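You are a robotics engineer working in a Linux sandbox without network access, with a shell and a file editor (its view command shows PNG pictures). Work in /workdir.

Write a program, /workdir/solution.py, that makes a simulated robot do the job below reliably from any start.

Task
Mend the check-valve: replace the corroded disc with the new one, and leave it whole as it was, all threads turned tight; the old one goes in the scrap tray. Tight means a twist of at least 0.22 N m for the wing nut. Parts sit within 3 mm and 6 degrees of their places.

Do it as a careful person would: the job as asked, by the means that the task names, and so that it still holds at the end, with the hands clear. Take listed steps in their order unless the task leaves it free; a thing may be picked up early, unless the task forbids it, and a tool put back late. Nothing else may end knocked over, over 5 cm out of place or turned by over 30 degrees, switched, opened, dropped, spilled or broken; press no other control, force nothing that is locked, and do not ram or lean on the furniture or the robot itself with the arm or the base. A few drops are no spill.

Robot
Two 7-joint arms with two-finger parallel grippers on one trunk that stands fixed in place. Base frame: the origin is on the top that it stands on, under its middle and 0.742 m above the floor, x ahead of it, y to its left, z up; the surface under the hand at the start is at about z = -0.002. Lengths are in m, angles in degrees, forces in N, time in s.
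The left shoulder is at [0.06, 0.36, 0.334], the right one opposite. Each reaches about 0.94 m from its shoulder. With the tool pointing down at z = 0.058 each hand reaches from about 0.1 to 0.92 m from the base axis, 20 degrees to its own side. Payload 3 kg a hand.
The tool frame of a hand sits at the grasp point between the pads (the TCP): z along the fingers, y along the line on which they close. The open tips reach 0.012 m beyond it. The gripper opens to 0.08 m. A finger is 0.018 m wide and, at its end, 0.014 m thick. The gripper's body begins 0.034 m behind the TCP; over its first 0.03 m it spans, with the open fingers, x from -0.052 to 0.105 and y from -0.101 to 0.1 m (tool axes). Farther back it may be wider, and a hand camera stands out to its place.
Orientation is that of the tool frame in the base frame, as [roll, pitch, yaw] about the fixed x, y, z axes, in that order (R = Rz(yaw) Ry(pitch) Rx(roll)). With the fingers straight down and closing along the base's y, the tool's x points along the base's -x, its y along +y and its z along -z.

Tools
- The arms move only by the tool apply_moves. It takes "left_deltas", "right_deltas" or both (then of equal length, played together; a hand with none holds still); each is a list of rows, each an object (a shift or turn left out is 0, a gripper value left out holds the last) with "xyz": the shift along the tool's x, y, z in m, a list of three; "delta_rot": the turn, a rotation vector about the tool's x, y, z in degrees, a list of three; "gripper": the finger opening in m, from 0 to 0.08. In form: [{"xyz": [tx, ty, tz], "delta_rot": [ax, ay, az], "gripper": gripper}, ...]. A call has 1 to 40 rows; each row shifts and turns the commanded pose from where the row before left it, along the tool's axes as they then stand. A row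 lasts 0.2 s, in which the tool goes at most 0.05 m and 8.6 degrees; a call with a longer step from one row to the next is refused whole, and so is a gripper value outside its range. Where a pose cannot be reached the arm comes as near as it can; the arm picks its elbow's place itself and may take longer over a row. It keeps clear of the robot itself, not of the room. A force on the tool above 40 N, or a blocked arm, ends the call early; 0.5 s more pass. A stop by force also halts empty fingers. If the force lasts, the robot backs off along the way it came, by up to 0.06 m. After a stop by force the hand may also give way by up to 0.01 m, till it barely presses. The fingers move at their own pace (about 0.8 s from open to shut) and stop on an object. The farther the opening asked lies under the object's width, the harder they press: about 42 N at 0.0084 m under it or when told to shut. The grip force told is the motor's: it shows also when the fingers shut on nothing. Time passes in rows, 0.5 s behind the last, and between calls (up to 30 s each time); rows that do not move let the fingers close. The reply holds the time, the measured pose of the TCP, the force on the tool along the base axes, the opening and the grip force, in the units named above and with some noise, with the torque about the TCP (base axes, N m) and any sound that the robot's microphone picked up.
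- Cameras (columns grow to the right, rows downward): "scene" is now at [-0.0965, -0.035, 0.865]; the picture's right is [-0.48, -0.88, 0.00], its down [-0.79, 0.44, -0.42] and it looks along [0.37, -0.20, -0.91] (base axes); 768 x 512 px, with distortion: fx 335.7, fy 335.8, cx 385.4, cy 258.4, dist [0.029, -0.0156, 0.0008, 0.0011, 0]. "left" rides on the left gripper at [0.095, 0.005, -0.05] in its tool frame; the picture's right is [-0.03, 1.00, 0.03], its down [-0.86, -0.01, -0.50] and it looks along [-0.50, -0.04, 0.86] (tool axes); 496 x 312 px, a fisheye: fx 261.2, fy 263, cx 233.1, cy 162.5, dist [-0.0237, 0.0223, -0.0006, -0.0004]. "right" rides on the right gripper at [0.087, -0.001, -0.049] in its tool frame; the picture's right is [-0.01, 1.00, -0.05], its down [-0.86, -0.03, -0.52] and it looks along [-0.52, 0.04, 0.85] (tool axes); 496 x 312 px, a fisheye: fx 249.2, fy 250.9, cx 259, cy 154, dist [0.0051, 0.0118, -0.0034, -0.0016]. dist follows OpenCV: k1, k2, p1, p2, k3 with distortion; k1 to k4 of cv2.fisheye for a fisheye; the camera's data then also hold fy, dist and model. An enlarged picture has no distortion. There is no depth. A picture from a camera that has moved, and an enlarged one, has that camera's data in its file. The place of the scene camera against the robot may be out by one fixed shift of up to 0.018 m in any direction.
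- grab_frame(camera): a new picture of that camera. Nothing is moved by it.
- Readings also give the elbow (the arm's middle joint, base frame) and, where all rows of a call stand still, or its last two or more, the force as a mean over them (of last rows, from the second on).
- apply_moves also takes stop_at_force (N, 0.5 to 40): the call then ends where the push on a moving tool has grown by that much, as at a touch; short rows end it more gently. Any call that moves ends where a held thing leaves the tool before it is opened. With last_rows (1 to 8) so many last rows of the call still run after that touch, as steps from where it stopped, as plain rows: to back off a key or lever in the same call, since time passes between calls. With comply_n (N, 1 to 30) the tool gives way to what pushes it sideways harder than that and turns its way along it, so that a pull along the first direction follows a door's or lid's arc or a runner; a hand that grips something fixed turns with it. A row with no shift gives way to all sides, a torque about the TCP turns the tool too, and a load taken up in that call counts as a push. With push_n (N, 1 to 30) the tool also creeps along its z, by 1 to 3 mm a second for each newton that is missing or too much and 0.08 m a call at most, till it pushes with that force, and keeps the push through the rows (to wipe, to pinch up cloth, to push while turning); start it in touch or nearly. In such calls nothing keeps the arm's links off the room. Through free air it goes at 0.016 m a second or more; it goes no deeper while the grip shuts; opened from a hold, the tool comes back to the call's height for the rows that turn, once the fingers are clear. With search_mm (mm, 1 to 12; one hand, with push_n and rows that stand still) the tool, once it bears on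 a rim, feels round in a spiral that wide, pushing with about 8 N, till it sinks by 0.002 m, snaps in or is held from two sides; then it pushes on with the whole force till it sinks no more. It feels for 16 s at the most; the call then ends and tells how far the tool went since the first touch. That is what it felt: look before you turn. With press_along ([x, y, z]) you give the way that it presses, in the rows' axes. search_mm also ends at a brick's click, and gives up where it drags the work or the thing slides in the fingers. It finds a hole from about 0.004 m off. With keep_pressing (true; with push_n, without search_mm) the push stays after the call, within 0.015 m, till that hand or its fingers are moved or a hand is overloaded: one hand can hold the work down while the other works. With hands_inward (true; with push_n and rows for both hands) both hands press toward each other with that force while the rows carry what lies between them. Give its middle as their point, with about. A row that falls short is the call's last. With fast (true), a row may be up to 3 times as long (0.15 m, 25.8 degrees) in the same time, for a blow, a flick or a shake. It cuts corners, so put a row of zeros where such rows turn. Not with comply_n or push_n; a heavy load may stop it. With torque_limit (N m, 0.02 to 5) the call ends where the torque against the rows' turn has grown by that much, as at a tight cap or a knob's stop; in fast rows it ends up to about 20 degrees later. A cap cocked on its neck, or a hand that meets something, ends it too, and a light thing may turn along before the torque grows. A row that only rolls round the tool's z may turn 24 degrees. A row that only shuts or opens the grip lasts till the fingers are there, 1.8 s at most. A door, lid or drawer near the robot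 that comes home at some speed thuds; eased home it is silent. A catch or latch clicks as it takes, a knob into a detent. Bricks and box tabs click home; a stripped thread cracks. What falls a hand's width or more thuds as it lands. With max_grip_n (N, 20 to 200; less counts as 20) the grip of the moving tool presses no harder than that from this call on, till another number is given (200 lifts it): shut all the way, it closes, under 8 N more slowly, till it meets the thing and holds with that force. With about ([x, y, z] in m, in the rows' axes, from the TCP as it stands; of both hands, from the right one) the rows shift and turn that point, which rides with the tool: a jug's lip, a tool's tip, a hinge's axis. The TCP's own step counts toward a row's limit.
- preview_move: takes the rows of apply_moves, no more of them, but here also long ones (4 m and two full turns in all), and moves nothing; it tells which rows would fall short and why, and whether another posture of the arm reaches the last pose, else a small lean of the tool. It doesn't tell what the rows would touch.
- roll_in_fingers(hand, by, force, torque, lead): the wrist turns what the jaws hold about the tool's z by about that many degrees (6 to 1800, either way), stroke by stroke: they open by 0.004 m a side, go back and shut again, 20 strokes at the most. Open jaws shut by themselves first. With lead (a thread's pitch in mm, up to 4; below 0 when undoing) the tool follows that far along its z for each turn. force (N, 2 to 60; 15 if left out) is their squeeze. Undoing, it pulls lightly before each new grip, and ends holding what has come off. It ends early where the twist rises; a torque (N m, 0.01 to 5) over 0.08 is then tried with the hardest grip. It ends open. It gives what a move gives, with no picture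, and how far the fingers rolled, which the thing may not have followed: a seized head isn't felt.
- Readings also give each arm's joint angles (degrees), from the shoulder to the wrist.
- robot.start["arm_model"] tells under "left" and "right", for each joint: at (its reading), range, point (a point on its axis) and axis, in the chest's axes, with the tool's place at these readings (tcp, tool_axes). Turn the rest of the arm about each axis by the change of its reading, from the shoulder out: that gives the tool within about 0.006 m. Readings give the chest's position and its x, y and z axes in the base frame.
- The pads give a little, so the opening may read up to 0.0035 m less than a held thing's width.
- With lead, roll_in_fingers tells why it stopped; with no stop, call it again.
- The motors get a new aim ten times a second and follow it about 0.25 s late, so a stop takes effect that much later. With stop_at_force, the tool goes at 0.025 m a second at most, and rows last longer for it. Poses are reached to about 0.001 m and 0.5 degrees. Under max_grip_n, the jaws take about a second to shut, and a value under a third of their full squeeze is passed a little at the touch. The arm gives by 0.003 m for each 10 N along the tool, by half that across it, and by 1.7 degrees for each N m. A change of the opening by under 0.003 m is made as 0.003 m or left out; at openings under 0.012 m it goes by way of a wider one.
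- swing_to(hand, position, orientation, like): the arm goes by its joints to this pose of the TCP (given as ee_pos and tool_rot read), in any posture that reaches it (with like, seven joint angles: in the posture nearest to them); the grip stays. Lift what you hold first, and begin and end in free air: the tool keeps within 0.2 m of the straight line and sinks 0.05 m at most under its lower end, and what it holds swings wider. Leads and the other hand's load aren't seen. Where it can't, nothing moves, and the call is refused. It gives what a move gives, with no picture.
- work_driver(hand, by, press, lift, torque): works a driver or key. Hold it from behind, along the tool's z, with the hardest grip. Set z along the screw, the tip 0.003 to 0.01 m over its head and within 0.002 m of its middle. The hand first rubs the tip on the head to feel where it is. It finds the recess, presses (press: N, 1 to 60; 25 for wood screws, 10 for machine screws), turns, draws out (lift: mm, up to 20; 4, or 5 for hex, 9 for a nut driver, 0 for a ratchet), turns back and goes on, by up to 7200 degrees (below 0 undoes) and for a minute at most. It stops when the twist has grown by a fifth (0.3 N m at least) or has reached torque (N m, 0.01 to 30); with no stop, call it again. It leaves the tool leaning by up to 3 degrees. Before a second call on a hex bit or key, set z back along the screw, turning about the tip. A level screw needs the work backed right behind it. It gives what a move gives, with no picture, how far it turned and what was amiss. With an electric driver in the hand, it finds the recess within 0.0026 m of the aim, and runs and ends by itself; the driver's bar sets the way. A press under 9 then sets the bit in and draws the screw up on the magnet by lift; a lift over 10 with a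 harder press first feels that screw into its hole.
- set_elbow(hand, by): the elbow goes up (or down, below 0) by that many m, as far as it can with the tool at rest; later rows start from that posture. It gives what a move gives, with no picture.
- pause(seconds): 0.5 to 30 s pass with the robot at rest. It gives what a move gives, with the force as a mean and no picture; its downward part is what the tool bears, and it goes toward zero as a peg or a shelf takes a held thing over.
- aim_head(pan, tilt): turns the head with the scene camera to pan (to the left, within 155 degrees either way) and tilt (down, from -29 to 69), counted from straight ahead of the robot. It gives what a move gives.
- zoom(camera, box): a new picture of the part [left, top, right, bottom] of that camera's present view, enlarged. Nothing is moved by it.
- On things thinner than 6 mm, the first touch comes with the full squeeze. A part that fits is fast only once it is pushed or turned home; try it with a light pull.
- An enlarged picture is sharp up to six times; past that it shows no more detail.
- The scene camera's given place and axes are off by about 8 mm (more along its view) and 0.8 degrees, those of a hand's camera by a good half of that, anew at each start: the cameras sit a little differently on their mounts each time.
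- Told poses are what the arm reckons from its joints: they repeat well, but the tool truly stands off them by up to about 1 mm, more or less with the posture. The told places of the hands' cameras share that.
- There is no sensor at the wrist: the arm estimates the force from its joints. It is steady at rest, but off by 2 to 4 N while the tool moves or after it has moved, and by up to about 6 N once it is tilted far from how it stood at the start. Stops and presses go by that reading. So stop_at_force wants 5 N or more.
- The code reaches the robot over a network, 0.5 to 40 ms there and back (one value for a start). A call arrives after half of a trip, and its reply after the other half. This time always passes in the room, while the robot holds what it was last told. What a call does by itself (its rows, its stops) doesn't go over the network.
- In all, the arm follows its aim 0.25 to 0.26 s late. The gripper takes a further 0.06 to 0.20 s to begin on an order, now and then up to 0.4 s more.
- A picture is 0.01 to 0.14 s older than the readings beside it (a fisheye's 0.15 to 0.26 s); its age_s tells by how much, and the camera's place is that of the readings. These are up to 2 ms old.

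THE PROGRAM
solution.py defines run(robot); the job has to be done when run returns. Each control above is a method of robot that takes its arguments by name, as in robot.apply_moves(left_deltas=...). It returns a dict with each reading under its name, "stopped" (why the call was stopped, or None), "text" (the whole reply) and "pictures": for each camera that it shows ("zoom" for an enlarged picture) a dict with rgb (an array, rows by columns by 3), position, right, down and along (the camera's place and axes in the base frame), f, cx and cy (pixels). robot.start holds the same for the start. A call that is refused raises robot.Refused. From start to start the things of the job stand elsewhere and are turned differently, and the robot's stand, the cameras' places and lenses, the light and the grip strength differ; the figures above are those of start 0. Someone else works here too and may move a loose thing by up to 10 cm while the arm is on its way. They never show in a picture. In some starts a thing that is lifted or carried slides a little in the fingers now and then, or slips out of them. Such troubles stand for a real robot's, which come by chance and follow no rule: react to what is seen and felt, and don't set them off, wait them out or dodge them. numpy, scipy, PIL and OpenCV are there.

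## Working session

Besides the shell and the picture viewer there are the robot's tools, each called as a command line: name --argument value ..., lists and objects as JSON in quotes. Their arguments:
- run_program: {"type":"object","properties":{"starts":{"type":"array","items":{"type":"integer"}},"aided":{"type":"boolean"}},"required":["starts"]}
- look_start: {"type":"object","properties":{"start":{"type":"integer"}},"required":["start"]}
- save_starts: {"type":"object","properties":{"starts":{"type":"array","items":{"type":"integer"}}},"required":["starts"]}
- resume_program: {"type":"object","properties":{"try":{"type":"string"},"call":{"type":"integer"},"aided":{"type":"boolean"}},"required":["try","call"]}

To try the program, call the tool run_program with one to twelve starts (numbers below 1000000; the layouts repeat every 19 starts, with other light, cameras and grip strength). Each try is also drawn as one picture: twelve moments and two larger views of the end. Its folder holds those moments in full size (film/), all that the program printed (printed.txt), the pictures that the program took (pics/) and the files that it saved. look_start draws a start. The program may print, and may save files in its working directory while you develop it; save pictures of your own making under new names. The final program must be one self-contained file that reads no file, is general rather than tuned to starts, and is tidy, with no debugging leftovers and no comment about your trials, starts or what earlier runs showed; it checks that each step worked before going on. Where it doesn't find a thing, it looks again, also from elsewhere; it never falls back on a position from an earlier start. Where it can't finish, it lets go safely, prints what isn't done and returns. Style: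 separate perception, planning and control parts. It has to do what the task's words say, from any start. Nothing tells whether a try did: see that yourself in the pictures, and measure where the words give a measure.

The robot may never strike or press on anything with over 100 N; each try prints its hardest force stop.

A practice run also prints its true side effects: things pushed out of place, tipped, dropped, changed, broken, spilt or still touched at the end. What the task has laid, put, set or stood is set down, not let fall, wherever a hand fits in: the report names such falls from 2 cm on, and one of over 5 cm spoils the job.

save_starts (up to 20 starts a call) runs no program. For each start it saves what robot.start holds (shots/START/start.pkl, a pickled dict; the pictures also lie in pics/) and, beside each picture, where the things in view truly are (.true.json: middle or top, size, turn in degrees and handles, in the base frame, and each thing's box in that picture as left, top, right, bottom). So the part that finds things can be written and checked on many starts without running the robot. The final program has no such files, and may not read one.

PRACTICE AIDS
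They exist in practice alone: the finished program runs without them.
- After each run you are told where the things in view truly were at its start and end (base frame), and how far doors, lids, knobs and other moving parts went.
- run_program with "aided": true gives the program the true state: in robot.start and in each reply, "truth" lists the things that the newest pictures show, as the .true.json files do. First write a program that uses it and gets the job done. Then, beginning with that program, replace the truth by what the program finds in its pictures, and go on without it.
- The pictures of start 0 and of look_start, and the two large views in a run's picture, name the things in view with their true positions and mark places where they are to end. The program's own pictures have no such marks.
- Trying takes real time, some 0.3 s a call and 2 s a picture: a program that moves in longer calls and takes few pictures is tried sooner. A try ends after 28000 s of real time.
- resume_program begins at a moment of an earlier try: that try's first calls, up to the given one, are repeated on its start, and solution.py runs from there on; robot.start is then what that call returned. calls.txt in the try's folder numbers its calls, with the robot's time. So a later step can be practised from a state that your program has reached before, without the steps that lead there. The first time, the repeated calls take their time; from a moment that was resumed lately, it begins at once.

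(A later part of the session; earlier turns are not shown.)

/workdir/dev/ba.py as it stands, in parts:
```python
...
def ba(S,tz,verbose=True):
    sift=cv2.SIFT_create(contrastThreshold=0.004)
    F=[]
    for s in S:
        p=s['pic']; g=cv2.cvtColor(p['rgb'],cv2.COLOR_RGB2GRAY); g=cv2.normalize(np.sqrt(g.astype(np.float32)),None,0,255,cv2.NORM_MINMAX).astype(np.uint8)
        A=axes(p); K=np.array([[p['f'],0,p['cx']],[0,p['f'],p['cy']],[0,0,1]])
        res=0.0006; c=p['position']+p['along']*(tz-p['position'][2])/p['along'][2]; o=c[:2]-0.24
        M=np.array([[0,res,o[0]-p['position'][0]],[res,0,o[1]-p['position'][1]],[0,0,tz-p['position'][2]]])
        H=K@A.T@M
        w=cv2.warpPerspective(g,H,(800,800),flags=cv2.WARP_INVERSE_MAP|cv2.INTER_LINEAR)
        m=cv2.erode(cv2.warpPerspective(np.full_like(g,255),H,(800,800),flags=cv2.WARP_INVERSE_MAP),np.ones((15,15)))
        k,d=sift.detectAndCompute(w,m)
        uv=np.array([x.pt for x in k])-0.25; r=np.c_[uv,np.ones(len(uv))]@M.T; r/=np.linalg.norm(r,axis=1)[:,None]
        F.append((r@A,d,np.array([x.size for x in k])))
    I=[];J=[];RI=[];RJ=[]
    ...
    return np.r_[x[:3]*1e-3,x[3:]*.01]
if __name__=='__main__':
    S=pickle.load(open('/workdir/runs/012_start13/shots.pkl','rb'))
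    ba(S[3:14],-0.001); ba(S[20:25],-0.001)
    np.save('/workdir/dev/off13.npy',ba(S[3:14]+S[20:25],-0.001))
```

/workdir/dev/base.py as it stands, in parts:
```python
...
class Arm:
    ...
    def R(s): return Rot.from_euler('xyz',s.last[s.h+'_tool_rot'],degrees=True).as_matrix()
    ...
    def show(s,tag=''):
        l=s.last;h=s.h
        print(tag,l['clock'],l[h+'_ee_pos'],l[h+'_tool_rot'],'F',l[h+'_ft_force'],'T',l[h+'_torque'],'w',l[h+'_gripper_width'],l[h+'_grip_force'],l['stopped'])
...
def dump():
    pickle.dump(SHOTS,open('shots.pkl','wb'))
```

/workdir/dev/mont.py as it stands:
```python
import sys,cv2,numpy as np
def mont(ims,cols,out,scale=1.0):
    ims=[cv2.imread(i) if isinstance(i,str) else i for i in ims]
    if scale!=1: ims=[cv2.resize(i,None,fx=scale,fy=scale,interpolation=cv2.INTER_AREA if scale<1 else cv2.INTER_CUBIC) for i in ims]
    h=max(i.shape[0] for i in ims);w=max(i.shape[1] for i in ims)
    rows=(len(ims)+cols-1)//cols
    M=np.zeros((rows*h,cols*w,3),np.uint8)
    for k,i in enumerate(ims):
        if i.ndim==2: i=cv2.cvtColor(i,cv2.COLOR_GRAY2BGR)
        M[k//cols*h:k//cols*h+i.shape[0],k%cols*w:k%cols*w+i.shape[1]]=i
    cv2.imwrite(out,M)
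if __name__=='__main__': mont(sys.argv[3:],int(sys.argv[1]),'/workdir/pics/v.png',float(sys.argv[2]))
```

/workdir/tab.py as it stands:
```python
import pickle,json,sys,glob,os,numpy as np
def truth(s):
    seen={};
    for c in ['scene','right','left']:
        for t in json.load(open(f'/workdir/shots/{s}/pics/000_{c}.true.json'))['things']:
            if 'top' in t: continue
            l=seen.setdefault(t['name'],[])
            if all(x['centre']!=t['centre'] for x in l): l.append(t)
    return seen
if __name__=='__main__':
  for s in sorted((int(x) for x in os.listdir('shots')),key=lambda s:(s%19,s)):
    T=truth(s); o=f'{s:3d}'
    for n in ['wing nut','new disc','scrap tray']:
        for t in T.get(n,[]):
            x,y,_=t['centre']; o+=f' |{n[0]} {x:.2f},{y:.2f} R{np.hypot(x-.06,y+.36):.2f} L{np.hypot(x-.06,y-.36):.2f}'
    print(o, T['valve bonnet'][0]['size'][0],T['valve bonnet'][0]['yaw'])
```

```bash
cd /workdir; mkdir -p src; cat > src/a_geometry.py <<'E'
"""Replaces the corroded disc of a bilge check-valve and closes the valve again."""
import itertools

import cv2
import numpy as np
from scipy.spatial import ConvexHull
from scipy.spatial.transform import Rotation

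MM = 0.001
X, Y, Z = np.eye(3)


# ---------------------------------------------------------------------------
# Geometry
# ---------------------------------------------------------------------------

def unit(v):
    return v / (np.linalg.norm(v, axis=-1, keepdims=True) + 1e-12)


def wrap(angle, period=360.0):
    """The angle brought within half a period of zero."""
    return (angle + period / 2) % period - period / 2


def heading(v):
    return float(np.degrees(np.arctan2(v[1], v[0])))


def angle_between(a, b):
    return float(np.degrees(np.arccos(np.clip(unit(a) @ unit(b), -1, 1))))


def flat_distance(a, b):
    return float(np.hypot(a[0] - b[0], a[1] - b[1]))


class Pose:
    """A frame: origin p and axes R (as columns)."""

    def __init__(self, p=(0, 0, 0), R=np.eye(3)):
        self.p, self.R = np.array(p, float), np.array(R, float)

    def __matmul__(self, other):
        return Pose(self.p + self.R @ other.p, self.R @ other.R)

    def __call__(self, points):
        return np.asarray(points, float) @ self.R.T + self.p

    def inverse(self):
        return Pose(-self.R.T @ self.p, self.R.T)

    def shifted(self, by):
        return Pose(self.p + by, self.R)

    def turned(self, rotvec):
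        """Turned about its own origin by a rotation vector in outer axes, in degrees."""
        return Pose(self.p, turn(rotvec).R @ self.R)

    def rotvec_to(self, other):
        return Rotation.from_matrix(self.R.T @ other.R).as_rotvec(degrees=True)

    def towards(self, other, share):
        return (self @ turn(share * self.rotvec_to(other))).shifted(share * (other.p - self.p))

    @property
    def yaw(self):
        return heading(self.R[:, 0])

    @property
    def tilt(self):
        return angle_between(self.R[:, 2], Z)


def turn(rotvec):
    return Pose(R=cv2.Rodrigues(np.radians(np.array(rotvec, float)))[0])


def ring(radius, z, x=0.0, y=0.0, corners=32):
    a = np.arange(corners) * 2 * np.pi / corners
    return np.c_[x + radius * np.cos(a), y + radius * np.sin(a), np.full(corners, z)]


def lathe(*profile, **where):
    """Corner points of a convex solid of revolution, from (radius, z) pairs."""
    return np.vstack([ring(radius, z, **where) for radius, z in profile])


def block(xs, ys, zs):
    return np.array(list(itertools.product(xs, ys, zs)), float)


class Shape:
    """A union of convex solids, with points along the edges that a picture may show.

    marks are closed lines drawn on faces, given as (points, normal of the face).
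    """

    def __init__(self, solids, marks=(), scale=MM, spacing=2.5 * MM):
        self.solids = [np.asarray(s) * scale for s in solids]
        self.corners = np.vstack(self.solids)
        hulls = [ConvexHull(s) for s in self.solids]
        self.planes = [np.unique(h.equations.round(7), axis=0) for h in hulls]
        edges = []
        for hull in hulls:
            normals = hull.equations[:, :3]
            for i, k in itertools.product(range(len(normals)), range(3)):
                j = hull.neighbors[i, k]
                if j > i and normals[i] @ normals[j] < 0.9999:
                    edges.append((*hull.points[np.delete(hull.simplices[i], k)], normals[i], normals[j]))
        solid_edges = len(edges)
        for line, normal in marks:
            edges += [(a * scale, b * scale, normal, normal) for a, b in zip(line, np.roll(line, 1, 0))]
        a, b, first, second = (np.array(e) for e in zip(*edges))
        counts = np.maximum(1, np.round(np.linalg.norm(b - a, axis=1) / spacing)).astype(int)
        edge = np.repeat(np.arange(len(a)), counts)
        share = np.concatenate([(np.arange(n) + 0.5) / n for n in counts])
        points = a[edge] + share[:, None] * (b - a)[edge]
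        outer = self.distance(points) > -0.1 * MM
        edge, self.points = edge[outer], points[outer]
        self.tangents, self.first, self.second = unit(b - a)[edge], first[edge], second[edge]
        self.lengths = (np.linalg.norm(b - a, axis=1) / counts)[edge]
        self.sharp = (np.sum(self.first * self.second, 1) < 0.85) | (edge >= solid_edges)

    def distance(self, points):
        """A lower bound of the points' distance from the shape; negative inside."""
        return np.min([(points @ p[:, :3].T + p[:, 3]).max(1) for p in self.planes], axis=0)

    def hides(self, points, eye):
        """Which of the points the shape hides from the eye."""
        hidden = np.zeros(len(points), bool)
        for planes in self.planes:
            room = -(planes[:, :3] @ eye + planes[:, 3] + 0.15 * MM)
            rate = (points - eye) @ planes[:, :3].T + 1e-12
            share = room / rate
            enter = np.where(rate < 0, share, 0).max(1, initial=0)
            hidden |= enter < np.where(rate > 0, share, 1).min(1, initial=1)
        return hidden

    def edges_seen_from(self, eye):
        """Indices of the visible edge points, and which of them lie on an outline."""
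        first = np.sum(self.first * (eye - self.points), 1) > 0
        second = np.sum(self.second * (eye - self.points), 1) > 0
        seen = np.flatnonzero((first != second) | (first & self.sharp))
        seen = seen[~self.hides(self.points[seen], eye)]
        return seen, (first != second)[seen]
E
cat > dev/vis.py <<'E'
import sys,pickle; sys.path[:0]=['/workdir/src','/workdir/dev']
from a_geometry import *
from mont import mont
class V:
    def __init__(s,shot,off=np.zeros(6)):
        p=shot['pic']; s.rgb=p['rgb']; s.f=p['f']; s.c=np.array([p['cx'],p['cy']]); s.tool=Pose(shot['p'],shot['R']); s.w=shot['w']
        A=np.stack([p['right'],p['down'],p['along']],1)
        s.pose=Pose(p['position']+shot['R']@off[:3],A@Rotation.from_rotvec(off[3:]).as_matrix())
        L=np.log(s.rgb.astype(np.float32)+15); F=L@np.array([[.33,.33,.33],[1,-1,0],[.35,.35,-.7]],np.float32).T
        F=cv2.GaussianBlur(F,(0,0),1.0); s.gx=cv2.Sobel(F,-1,1,0)/8; s.gy=cv2.Sobel(F,-1,0,1)/8
    def project(s,P):
        c=s.pose.inverse()(P); return c[...,:2]/c[...,2:]*s.f+s.c
    def plane(s,pose,xr,yr,res):
        g=np.stack(np.meshgrid(np.arange(*xr,res),np.arange(*yr,res)),-1); uv=s.project(pose(np.concatenate([g,0*g[...,:1]],-1))).astype(np.float32)
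        return cv2.remap(s.rgb,uv,None,cv2.INTER_CUBIC)
def bright(im): return (255*(im/255.)**0.6).astype(np.uint8)
def draw(v,items,k=1):
    im=cv2.resize(bright(v.rgb[:,:,::-1]),None,fx=k,fy=k,interpolation=cv2.INTER_CUBIC)
    for sh,pose in items:
        i,o=sh.edges_seen_from(pose.inverse()(v.pose.p))
        for (x,y),oo in zip((v.project(pose(sh.points[i]))+.5)*k-.5,o):
            if abs(x)<5000 and abs(y)<5000: cv2.circle(im,(int(round(x)),int(round(y))),1 if k>1 else 0,(0,255,255) if oo else (255,255,0),-1)
    return im
def grid(im,xr,yr,res,step):
    im=np.ascontiguousarray(bright(im)[:,:,::-1]); o=im.copy()
    for x in np.arange(np.ceil(xr[0]/step)*step,xr[1],step):
        u=int(round((x-xr[0])/res)); cv2.line(o,(u,0),(u,9999),(255,255,255)); cv2.putText(im,f'{x*1e3:.0f}',(u+1,10),0,.35,(255,255,0))
    for y in np.arange(np.ceil(yr[0]/step)*step,yr[1],step):
        u=int(round((y-yr[0])/res)); cv2.line(o,(0,u),(9999,u),(255,255,255)); cv2.putText(im,f'{y*1e3:.0f}',(1,u-1),0,.35,(255,255,0))
    return cv2.addWeighted(im,.8,o,.2,0)
E
cat > dev/t1.py <<'E'
from vis import *
S=pickle.load(open('/workdir/runs/012_start13/shots.pkl','rb')); off=np.load('/workdir/dev/off13.npy')
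W=[V(s,off) for s in S]
val=Pose([.386,-.25,-.001])@turn([0,0,-90]); side=turn([90,0,0])
def g(i,pose,xr,yr,res,step): return grid(W[i].plane(pose,xr,yr,res),xr,yr,res,step)
nut=Pose([.3306,-.0603,-.001])@turn([0,0,39]); disc=Pose([.244,-.171,-.001])@turn([0,0,10])
mont([g(4,val.shifted([0,0,.068]),(-.11,.11),(-.06,.06),.0003,.01),g(13,val@side,(-.11,.11),(-.01,.11),.0003,.01),
 g(16,nut@side,(-.025,.025),(-.003,.025),.00007,.005),g(25,disc@side,(-.06,.06),(-.02,.08),.0002,.005),
 g(1,W[1].tool@Pose([.009,0,0],np.stack([Y,-Z,-X],1)),(-.045,.045),(-.02,.04),.000125,.005),g(2,W[2].tool@Pose([.009,0,0],np.stack([Y,-Z,-X],1)),(-.045,.045),(-.02,.04),.000125,.005)],2,'/workdir/pics/v.png')
E
cd dev; python3 t1.py
```

```text
(no output)
```

View /workdir/pics/v.png

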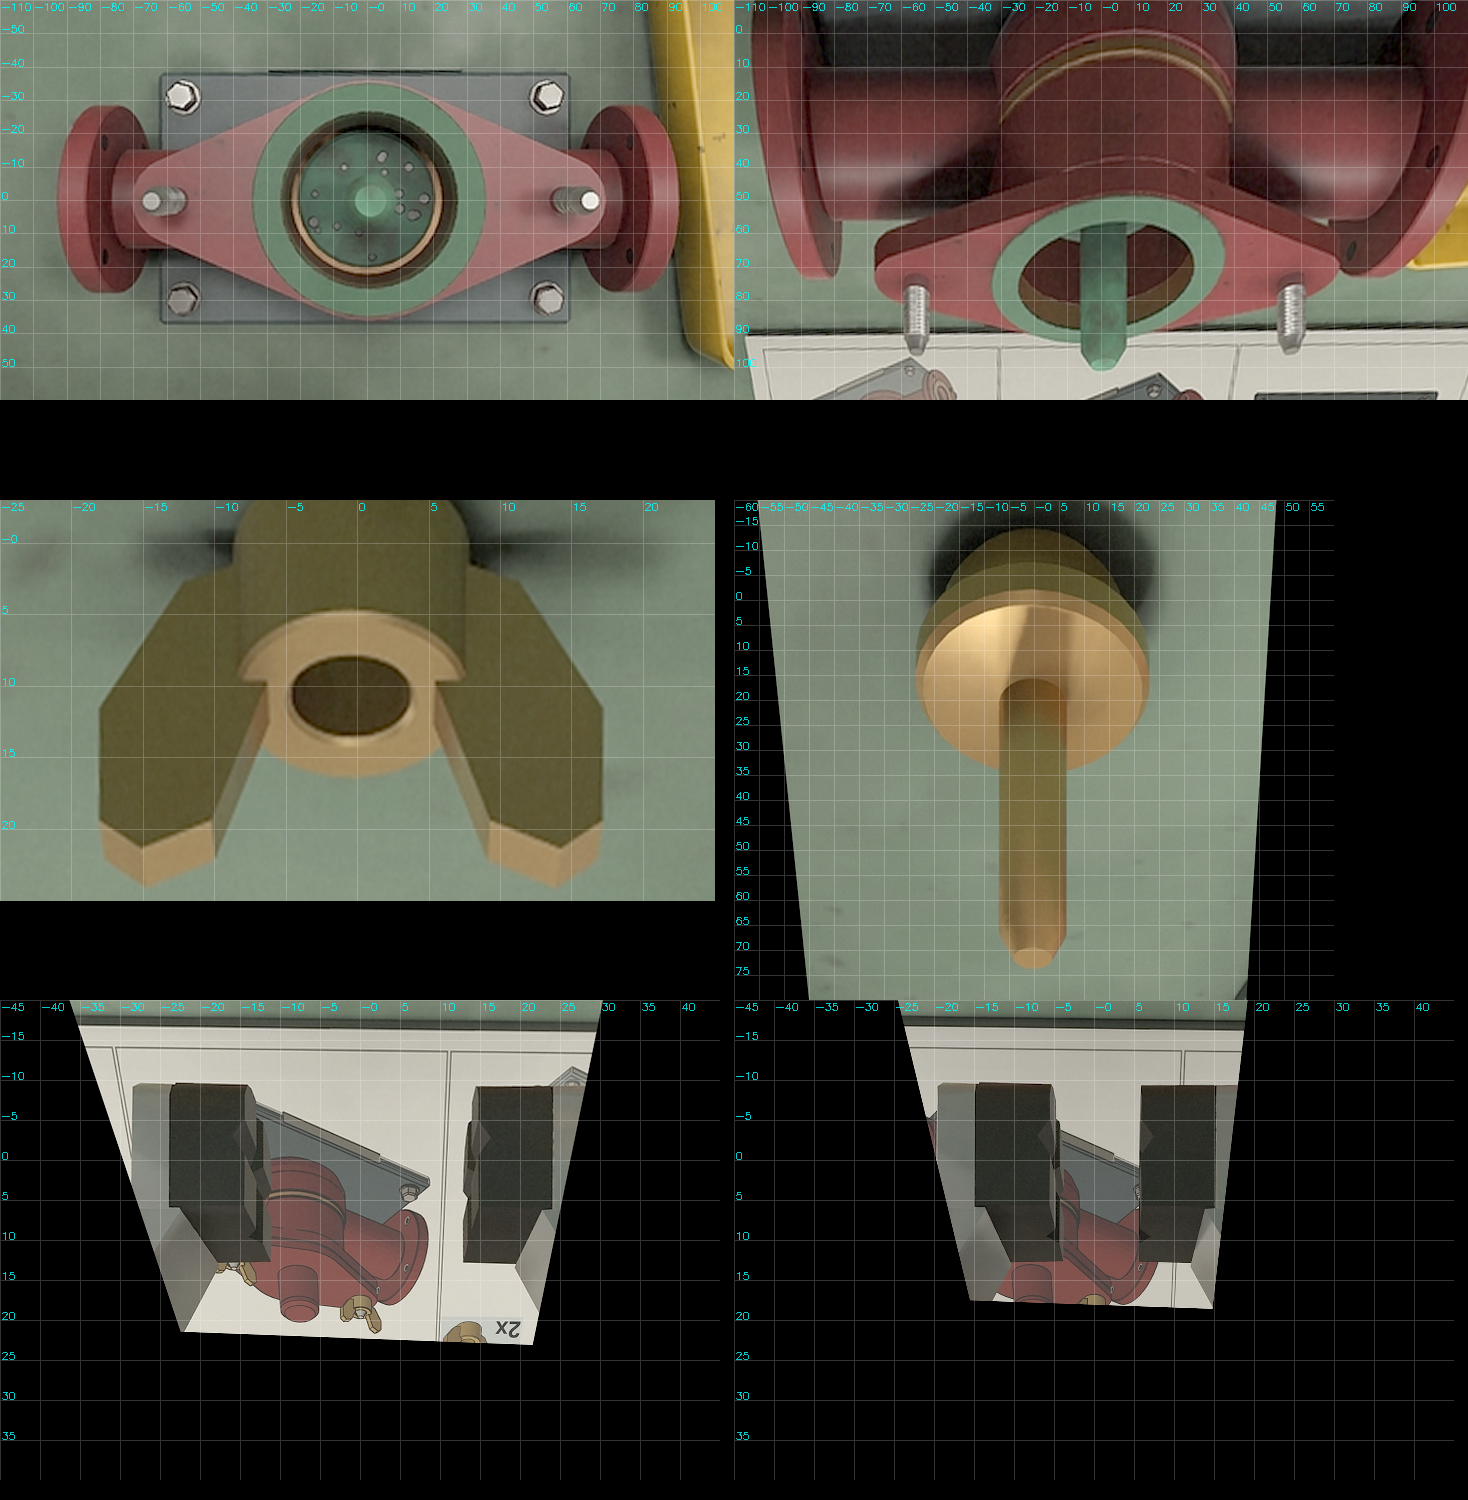

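```bash
cd /workdir/dev; cat > mfit.py <<'E'
from vis import *
from scipy.spatial import cKDTree
def measure(v,P,T,reach):
    uv=v.project(P); t=unit(v.project(P+T*1e-4)-uv); n=t[:,::-1]*[1,-1]
    px=v.pose.inverse()(P)[:,2]/v.f
    R=int(np.clip(2.5*reach/np.median(px),3,40)); k=np.arange(-R,R+1)
    g=(uv[:,None]+n[:,None]*k[None,:,None]).astype(np.float32)
    gx=cv2.remap(v.gx,g,None,cv2.INTER_LINEAR); gy=cv2.remap(v.gy,g,None,cv2.INTER_LINEAR)
    s=np.linalg.norm(gx*n[:,None,:1]+gy*n[:,None,1:],axis=2)-1.5*np.linalg.norm(gx*t[:,None,:1]+gy*t[:,None,1:],axis=2)
    s=np.maximum(s,0); m=s[:,1:-1]; peak=(m>s[:,:-2])&(m>=s[:,2:])
    q=m*m/(m*m+0.025**2)*peak; sc=q*np.exp(-.5*(k[1:-1]/np.maximum(reach/px,1)[:,None])**2)
    j=sc.argmax(1); r=np.arange(len(j)); a,b,c=s[r,j],s[r,j+1],s[r,j+2]
    d=k[j+1]+np.clip(.5*(a-c)/(a-2*b+c-1e-9),-.5,.5)
    return uv+n*d[:,None],n,q[r,j],px,sc[r,j]
def mfit(shots,build,par,free,place,sched=(2,2,1.5,1,1,.7,.5,.5,.4),prior=0.3,spacing=.0015):
    """par: dict (mm / deg); cam params cx cy cz rx ry rz"""
    par=dict(par); views=[V(s) for s in shots]; base=[v.pose for v in views]
    def setcam(p):
        for v,b in zip(views,base): v.pose=(b@turn([p['rx'],p['ry'],p['rz']])).shifted(v.tool.R@[p['cx'],p['cy'],p['cz']]*1e-3)
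    class Rec(dict):
        used=set()
        def __getitem__(s,k): s.used.add(k); return dict.__getitem__(s,k)
    build(Rec(par))
    for reach in sched:
        sh=Shape(*build(par),spacing=spacing); setcam(par); M=[]
        for vi,v in enumerate(views):
            for pi,pose in enumerate(place(par,v)):
                i,o=sh.edges_seen_from(pose.inverse()(v.pose.p)); M.append((v,pi,i)+measure(v,pose(sh.points[i]),sh.tangents[i]@pose.R.T,reach*1e-3))
        def res(p,pts):
            setcam(p); return np.concatenate([np.sum((v.project(place(p,v)[pi](pts[i]))-tg)*n,1)*px*1e3 for v,pi,i,tg,n,w,px,sc in M])
        r0=res(par,sh.points); J=[]
        for k in free:
            p=dict(par); p[k]+=.02; pts=sh.points
            if k in Rec.used:
                s2=Shape(*build(p),spacing=spacing); key=lambda s:np.c_[s.points,np.abs(s.tangents)*.005,(s.first+s.second)*.002]
                d,j=cKDTree(key(s2)).query(key(sh)); dl=s2.points[j]-pts; dl-=sh.tangents*np.sum(dl*sh.tangents,1)[:,None]; dl[np.linalg.norm(dl,axis=1)>1e-4]=0; pts=pts+dl
            J.append((res(p,pts)-r0)/.02)
        J=np.array(J).T; w0=np.concatenate([m[5] for m in M]); x=np.zeros(len(free))
        for _ in range(8):
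            w=w0/(1+((r0+J@x)/(reach*.6))**2); x=-np.linalg.solve(J.T@(J*w[:,None])+prior*np.eye(len(free)),J.T@(w*r0))
        for k,d in zip(free,x): par[k]+=d
    setcam(par); print('score',np.mean(np.concatenate([m[7] for m in M])).round(3),'med',np.median(np.abs(r0+J@x)[w0>.5]).round(3),{k:round(float(par[k]),2) for k in free})
    sh=Shape(*build(par),spacing=spacing)
    return par,views,sh
def body(p):
    sx=lambda pts,s:pts[:,[2,1,0]]*[s,1,1]+[0,0,p['pz']]
    top=np.vstack([lathe((p['R'],p['z0']),(p['R'],p['z1']))]+[lathe((p['r'],p['z0']),(p['r'],p['z1']),x=s*p['d']) for s in(-1,1)])
    return [block((-p['bx'],p['bx']),(-p['by'],p['by']),(0,p['bz'])),lathe((p['cr'],p['cz0']),(p['cr'],p['z0']+1)),top,sx(lathe((p['pr'],-p['f0']-1),(p['pr'],p['f0']+1)),1)]+\
      [sx(lathe((p['fr'],p['f0']),(p['fr'],p['f1'])),s) for s in(-1,1)]+[lathe((p['sr'],p['z1']),(p['sr'],p['s1']),(p['st'],p['s2']),x=s*p['d'],corners=16) for s in(-1,1)],[(ring(p['gi'],p['z2']),Z),(ring(p['go'],p['z2']),Z)]
def bonnet(p):
    top=np.vstack([lathe((p['R'],0),(p['R'],p['t']))]+[lathe((p['r'],0),(p['r'],p['t']),x=s*p['d']) for s in(-1,1)])
    return [top,lathe((p['k0'],p['t']),(p['k0'],p['h1']),(p['k1'],p['h2']))],[(ring(p['hr'],p['t'],x=s*p['d'],corners=16),Z) for s in(-1,1)]
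def nut(p):
    prof=[(6,p['a0']),(p['x1'],p['a1']),(p['x2'],p['a2']),(p['x2'],p['a3']),(p['x4'],p['a4']),(p['x5'],p['a3']),(p['x6'],p['h'])]
    return [lathe((p['r'],0),(p['r'],p['h']))]+[np.array([(s*x,y*p['t'],z) for x,z in prof for y in(-1,1)]) for s in(-1,1)],[(ring(p['hr'],p['h']),Z)]
def disc(p):
    return [lathe((p['r0'],0),(p['r1'],p['a1'])),lathe((p['R'],p['a1']),(p['R'],p['a2']),(p['r3'],p['a3'])),lathe((p['sr'],p['a3']),(p['sr'],p['a4']),(p['st'],p['a5']))],[]
def finger(p):
    return [block((-p['hx'],p['hx']),(p['y0'],p['y1']),(p['z0'],p['z1'])),block((-p['hx'],p['hx']),(p['y1'],p['y2']),(p['z0'],p['z1'])),
       np.vstack([block((-p['hx'],p['hx']),(p['y1'],p['y2']),[p['z0']]),block((-p['gx'],p['gx']),(p['y3'],p['y4']),[-20])])],[]
onb=lambda p,v:[Pose(np.array([p['x'],p['y'],p['z']])*1e-3)@turn([0,0,p['yaw']])]
fin=lambda p,v:[v.tool@turn([0,0,a])@Pose([0,v.w/2,0]) for a in(0,180)]
CAM=['cx','cy','cz','rx','ry','rz']
if __name__=='__main__':
    S=pickle.load(open('/workdir/runs/012_start13/shots.pkl','rb'))
    cam=dict(cx=-3.5,cy=-.7,cz=1.5,rx=.2,ry=0,rz=.7)
    b=dict(pz=33,R=35,r=12.6,d=56.3,z0=60,z1=67.5,z2=69,bx=82,by=50,bz=6,cr=33,cz0=6,pr=17,f0=86,f1=96,fr=31,sr=3.7,st=2.3,s1=90,s2=94,gi=26.5,go=34.5,x=386,y=-250,z=-1,yaw=-90)
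    p,W,sh=mfit(S[0:1]+S[3:14],body,{**cam,**b},list(cam)+[k for k in b if k not in('d',)],onb,sched=(3,3,2,2,1.5,1,1,.7,.5,.5,.4),spacing=.002)
    pickle.dump(p,open('body.pkl','wb'))
    mont([draw(W[i],[(sh,onb(p,0)[0])],2)[a:a+560,:] for i,a in((0,0),(2,220),(6,20),(11,100))],2,'/workdir/pics/v.png',.8)
E
time python3 mfit.py
```

```text
score 0.76 med 0.134 {'cx': -5.93, 'cy': -0.52, 'cz': 6.96, 'rx': 0.06, 'ry': -0.04, 'rz': 0.76, 'pz': 30.16, 'R': 35.03, 'r': 12.48, 'z0': 62.57, 'z1': 70.04, 'z2': 70.61, 'bx': 80.66, 'by': 48.6, 'bz': 3.04, 'cr': 34.57, 'cz0': 4.85, 'pr': 17.45, 'f0': 85.52, 'f1': 94.02, 'fr': 32.67, 'sr': 3.92, 'st': 2.07, 's1': 87.12, 's2': 91.41, 'gi': 25.79, 'go': 33.95, 'x': 385.65, 'y': -250.26, 'z': 3.09, 'yaw': -90.11}
real	0m6.821s
user	0m12.872s
sys	0m0.178s
```

View /workdir/pics/v.png

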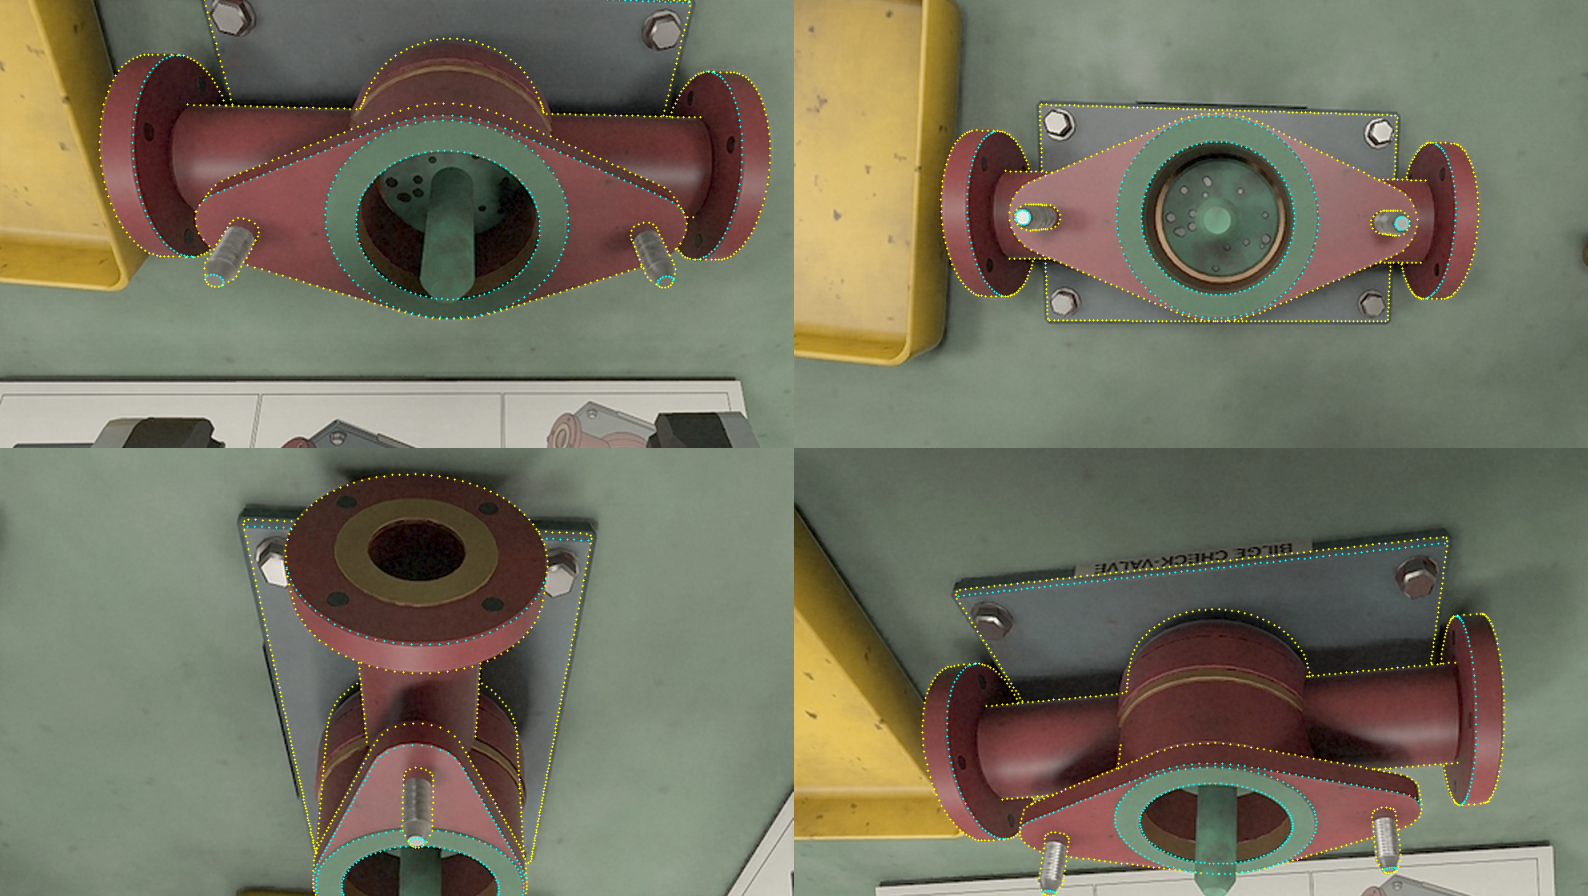

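```bash
cd /workdir/dev; cat > t2.py <<'E'
from mfit import *
S=pickle.load(open('/workdir/runs/012_start13/shots.pkl','rb'))
p=pickle.load(open('body.pkl','rb'))
dz=p['z']+1
for k in 'pz z0 z1 z2 bz cz0 s1 s2'.split(): p[k]+=dz
p['z']=-1; p['cz0']=p['bz']
p,W,sh=mfit(S[0:1]+S[3:14],body,p,list(p),onb,sched=(1,1,.7,.5,.5,.4),spacing=.002)
cam={k:p[k] for k in CAM}; ims=[]
f=dict(hx=7,y0=0,y1=9.5,y2=14.5,z0=-4,z1=12,gx=10,y3=16,y4=24)
p,W,sh=mfit(S[0:3]+S[9:12],finger,{**cam,**f},list(f),fin,spacing=.001)
ims+=[draw(W[i],[(sh,q) for q in fin(p,W[i])],1) for i in (1,2)]
f=dict(R=35,r=12.5,d=56.3,t=6.3,k0=14.8,k1=12.5,h1=35,h2=38,hr=4.8,x=251,y=0,z=5,yaw=-90)
p,W,sh=mfit(S[20:25],bonnet,{**cam,**f},list(f),onb); ims+=[draw(W[3],[(sh,onb(p,0)[0])],1)]
f=dict(r=8.2,h=10.7,t=2.2,hr=4.3,a0=2.5,a1=4,a2=13,a3=21,a4=22.5,x1=11.7,x2=17.5,x4=14.5,x5=9.8,x6=6,x=330.4,y=-60.6,z=-1,yaw=39)
p,W,sh=mfit(S[14:20],nut,{**cam,**f},list(f),onb,sched=(1,1,.7,.5,.5,.4,.3),spacing=.001); ims+=[draw(W[3],[(sh,onb(p,0)[0])],1)]
f=dict(r0=18,r1=20,a1=9,a2=14,a3=16,R=23.4,r3=21.5,sr=6.7,a4=66,a5=72,st=4,x=244,y=-171,z=-1,yaw=39)
p,W,sh=mfit(S[25:29],disc,{**cam,**f},list(f)[:-1],onb); ims+=[draw(W[i],[(sh,onb(p,0)[0])],1) for i in (0,1)]
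mont(ims,3,'/workdir/pics/v.png',1)
E
time python3 t2.py
```

```text
score 0.752 med 0.136 {'cx': -5.85, 'cy': -0.52, 'cz': 6.84, 'rx': 0.06, 'ry': -0.03, 'rz': 0.76, 'pz': 35.21, 'R': 35.07, 'r': 12.47, 'd': 56.37, 'z0': 67.64, 'z1': 75.11, 'z2': 75.68, 'bx': 80.7, 'by': 48.64, 'bz': 8.09, 'cr': 34.59, 'cz0': 9.89, 'pr': 17.46, 'f0': 85.59, 'f1': 94.09, 'fr': 32.69, 'sr': 3.93, 'st': 2.08, 's1': 92.13, 's2': 96.47, 'gi': 25.81, 'go': 33.97, 'x': 385.64, 'y': -250.26, 'z': -1.98, 'yaw': -90.11}
score 0.377 med 0.253 {'hx': 9.59, 'y0': 0.02, 'y1': 8.72, 'y2': 13.71, 'z0': -5.15, 'z1': 9.49, 'gx': 9.11, 'y3': 14.77, 'y4': 27.59}
score 0.847 med 0.08 {'R': 34.88, 'r': 12.5, 'd': 56.28, 't': 5.89, 'k0': 14.51, 'k1': 11.63, 'h1': 34.94, 'h2': 37.82, 'hr': 4.82, 'x': 250.58, 'y': 0.26, 'z': 5.39, 'yaw': -90.02}
score 0.801 med 0.102 {'r': 8.23, 'h': 10.02, 't': 2.18, 'hr': 4.29, 'a0': 1.85, 'a1': 3.61, 'a2': 12.52, 'a3': 20.14, 'a4': 22.09, 'x1': 11.7, 'x2': 17.5, 'x4': 14.57, 'x5': 9.68, 'x6': 5.65, 'x': 330.44, 'y': -60.34, 'z': -0.4, 'yaw': 39.1}
score 0.799 med 0.122 {'r0': 17.19, 'r1': 21.52, 'a1': 11.38, 'a2': 16.18, 'a3': 17.74, 'R': 23.29, 'r3': 21.87, 'sr': 6.77, 'a4': 63.96, 'a5': 69.71, 'st': 3.92, 'x': 243.78, 'y': -170.41, 'z': 1.2}
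real	0m6.163s
user	0m9.439s
sys	0m0.151s
```

View /workdir/pics/v.png

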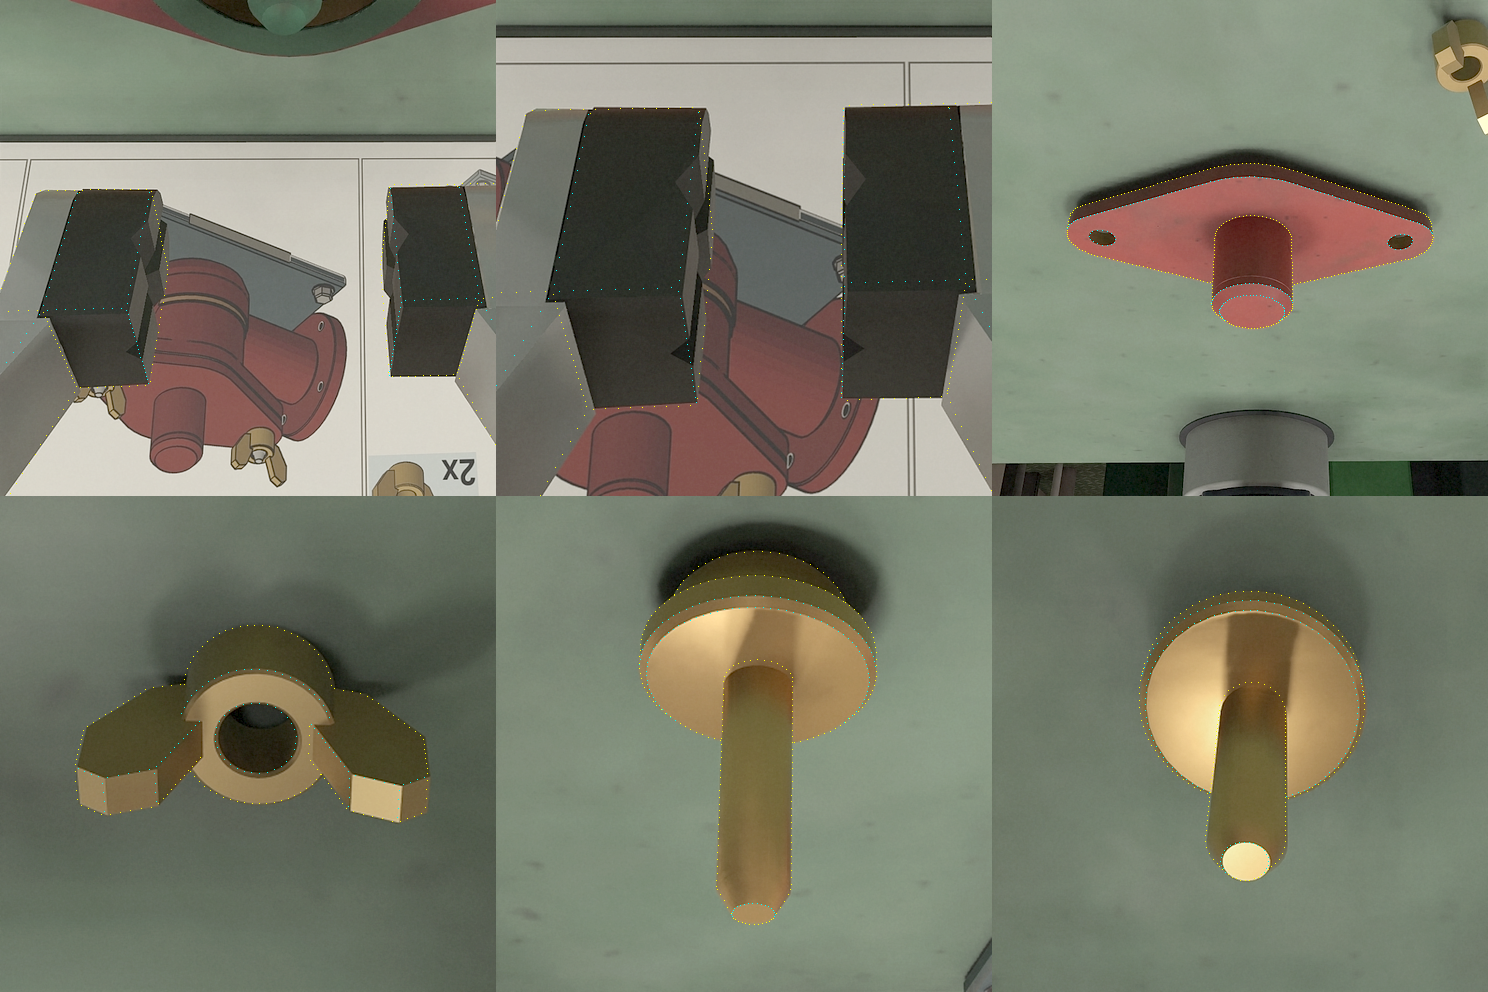

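```bash
cd /workdir/dev; cat > t3.py <<'E'
from mfit import *
S=pickle.load(open('/workdir/runs/012_start13/shots.pkl','rb'))
p=pickle.load(open('body.pkl','rb')); cam={k:p[k] for k in CAM}
f=dict(r0=16.5,r1=20,a1=12,a2=16.3,a3=18,R=23.4,r3=21.5,sr=6.7,a4=66,a5=71.7,st=4,x=243.8,y=-170.4,z=-.7,yaw=39)
p,W,sh=mfit(S[25:29]+S[6:7]+S[9:12],disc,{**cam,**f},list(f)[:-2],onb,sched=(.7,.7,.5,.5,.4,.3,.3))
E
python3 t3.py; cd ..; sed -n '160,175p' runs/009_start13/calls.txt | tr '\n' ';'; sed -n '1,16p' runs/009_start13/calls.txt | tr '\n' ';'; echo; sed -n '1,22p' runs/011_start13/calls.txt | tr '\n' ';'
```

```text
score 0.561 med 0.227 {'r0': 14.87, 'r1': 20.52, 'a1': 13.51, 'a2': 18.36, 'a3': 20.25, 'R': 23.09, 'r3': 21.81, 'sr': 6.61, 'a4': 66.53, 'a5': 72.03, 'st': 3.8, 'x': 243.82, 'y': -169.93}
160 201.5 s apply_moves;161 203.0 s apply_moves;162 203.8 s apply_moves;163 205.9 s apply_moves;164 207.0 s apply_moves;165 208.0 s apply_moves;166 214.0 s apply_moves;167 215.7 s apply_moves;168 216.4 s apply_moves;169 218.6 s apply_moves;170 219.7 s apply_moves;171 220.7 s apply_moves;172 230.0 s apply_moves;173 230.9 s apply_moves;174 231.6 s apply_moves;175 233.8 s apply_moves;1 1.5 s apply_moves;2 4.3 s apply_moves;3 4.3 s grab_frame;4 5.8 s apply_moves;5 6.6 s apply_moves;6 7.5 s apply_moves;7 7.5 s grab_frame;8 7.6 s zoom;9 7.6 s zoom;10 9.7 s apply_moves;11 11.0 s apply_moves;12 12.6 s apply_moves;13 14.4 s apply_moves;14 15.1 s apply_moves;15 15.8 s apply_moves;16 18.2 s apply_moves;
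1 2.2 s swing_to;2 4.0 s apply_moves;3 6.9 s apply_moves;4 7.6 s apply_moves;5 8.7 s apply_moves;6 13.3 s apply_moves;7 16.6 s apply_moves;8 17.7 s apply_moves;9 18.9 s apply_moves;10 25.0 s apply_moves;11 28.1 s apply_moves;12 28.9 s apply_moves;13 30.0 s apply_moves;14 35.9 s apply_moves;15 39.0 s apply_moves;16 39.8 s apply_moves;17 40.9 s apply_moves;18 46.9 s apply_moves;19 50.2 s apply_moves;20 50.9 s apply_moves;21 52.0 s apply_moves;22 58.0 s apply_moves;
```

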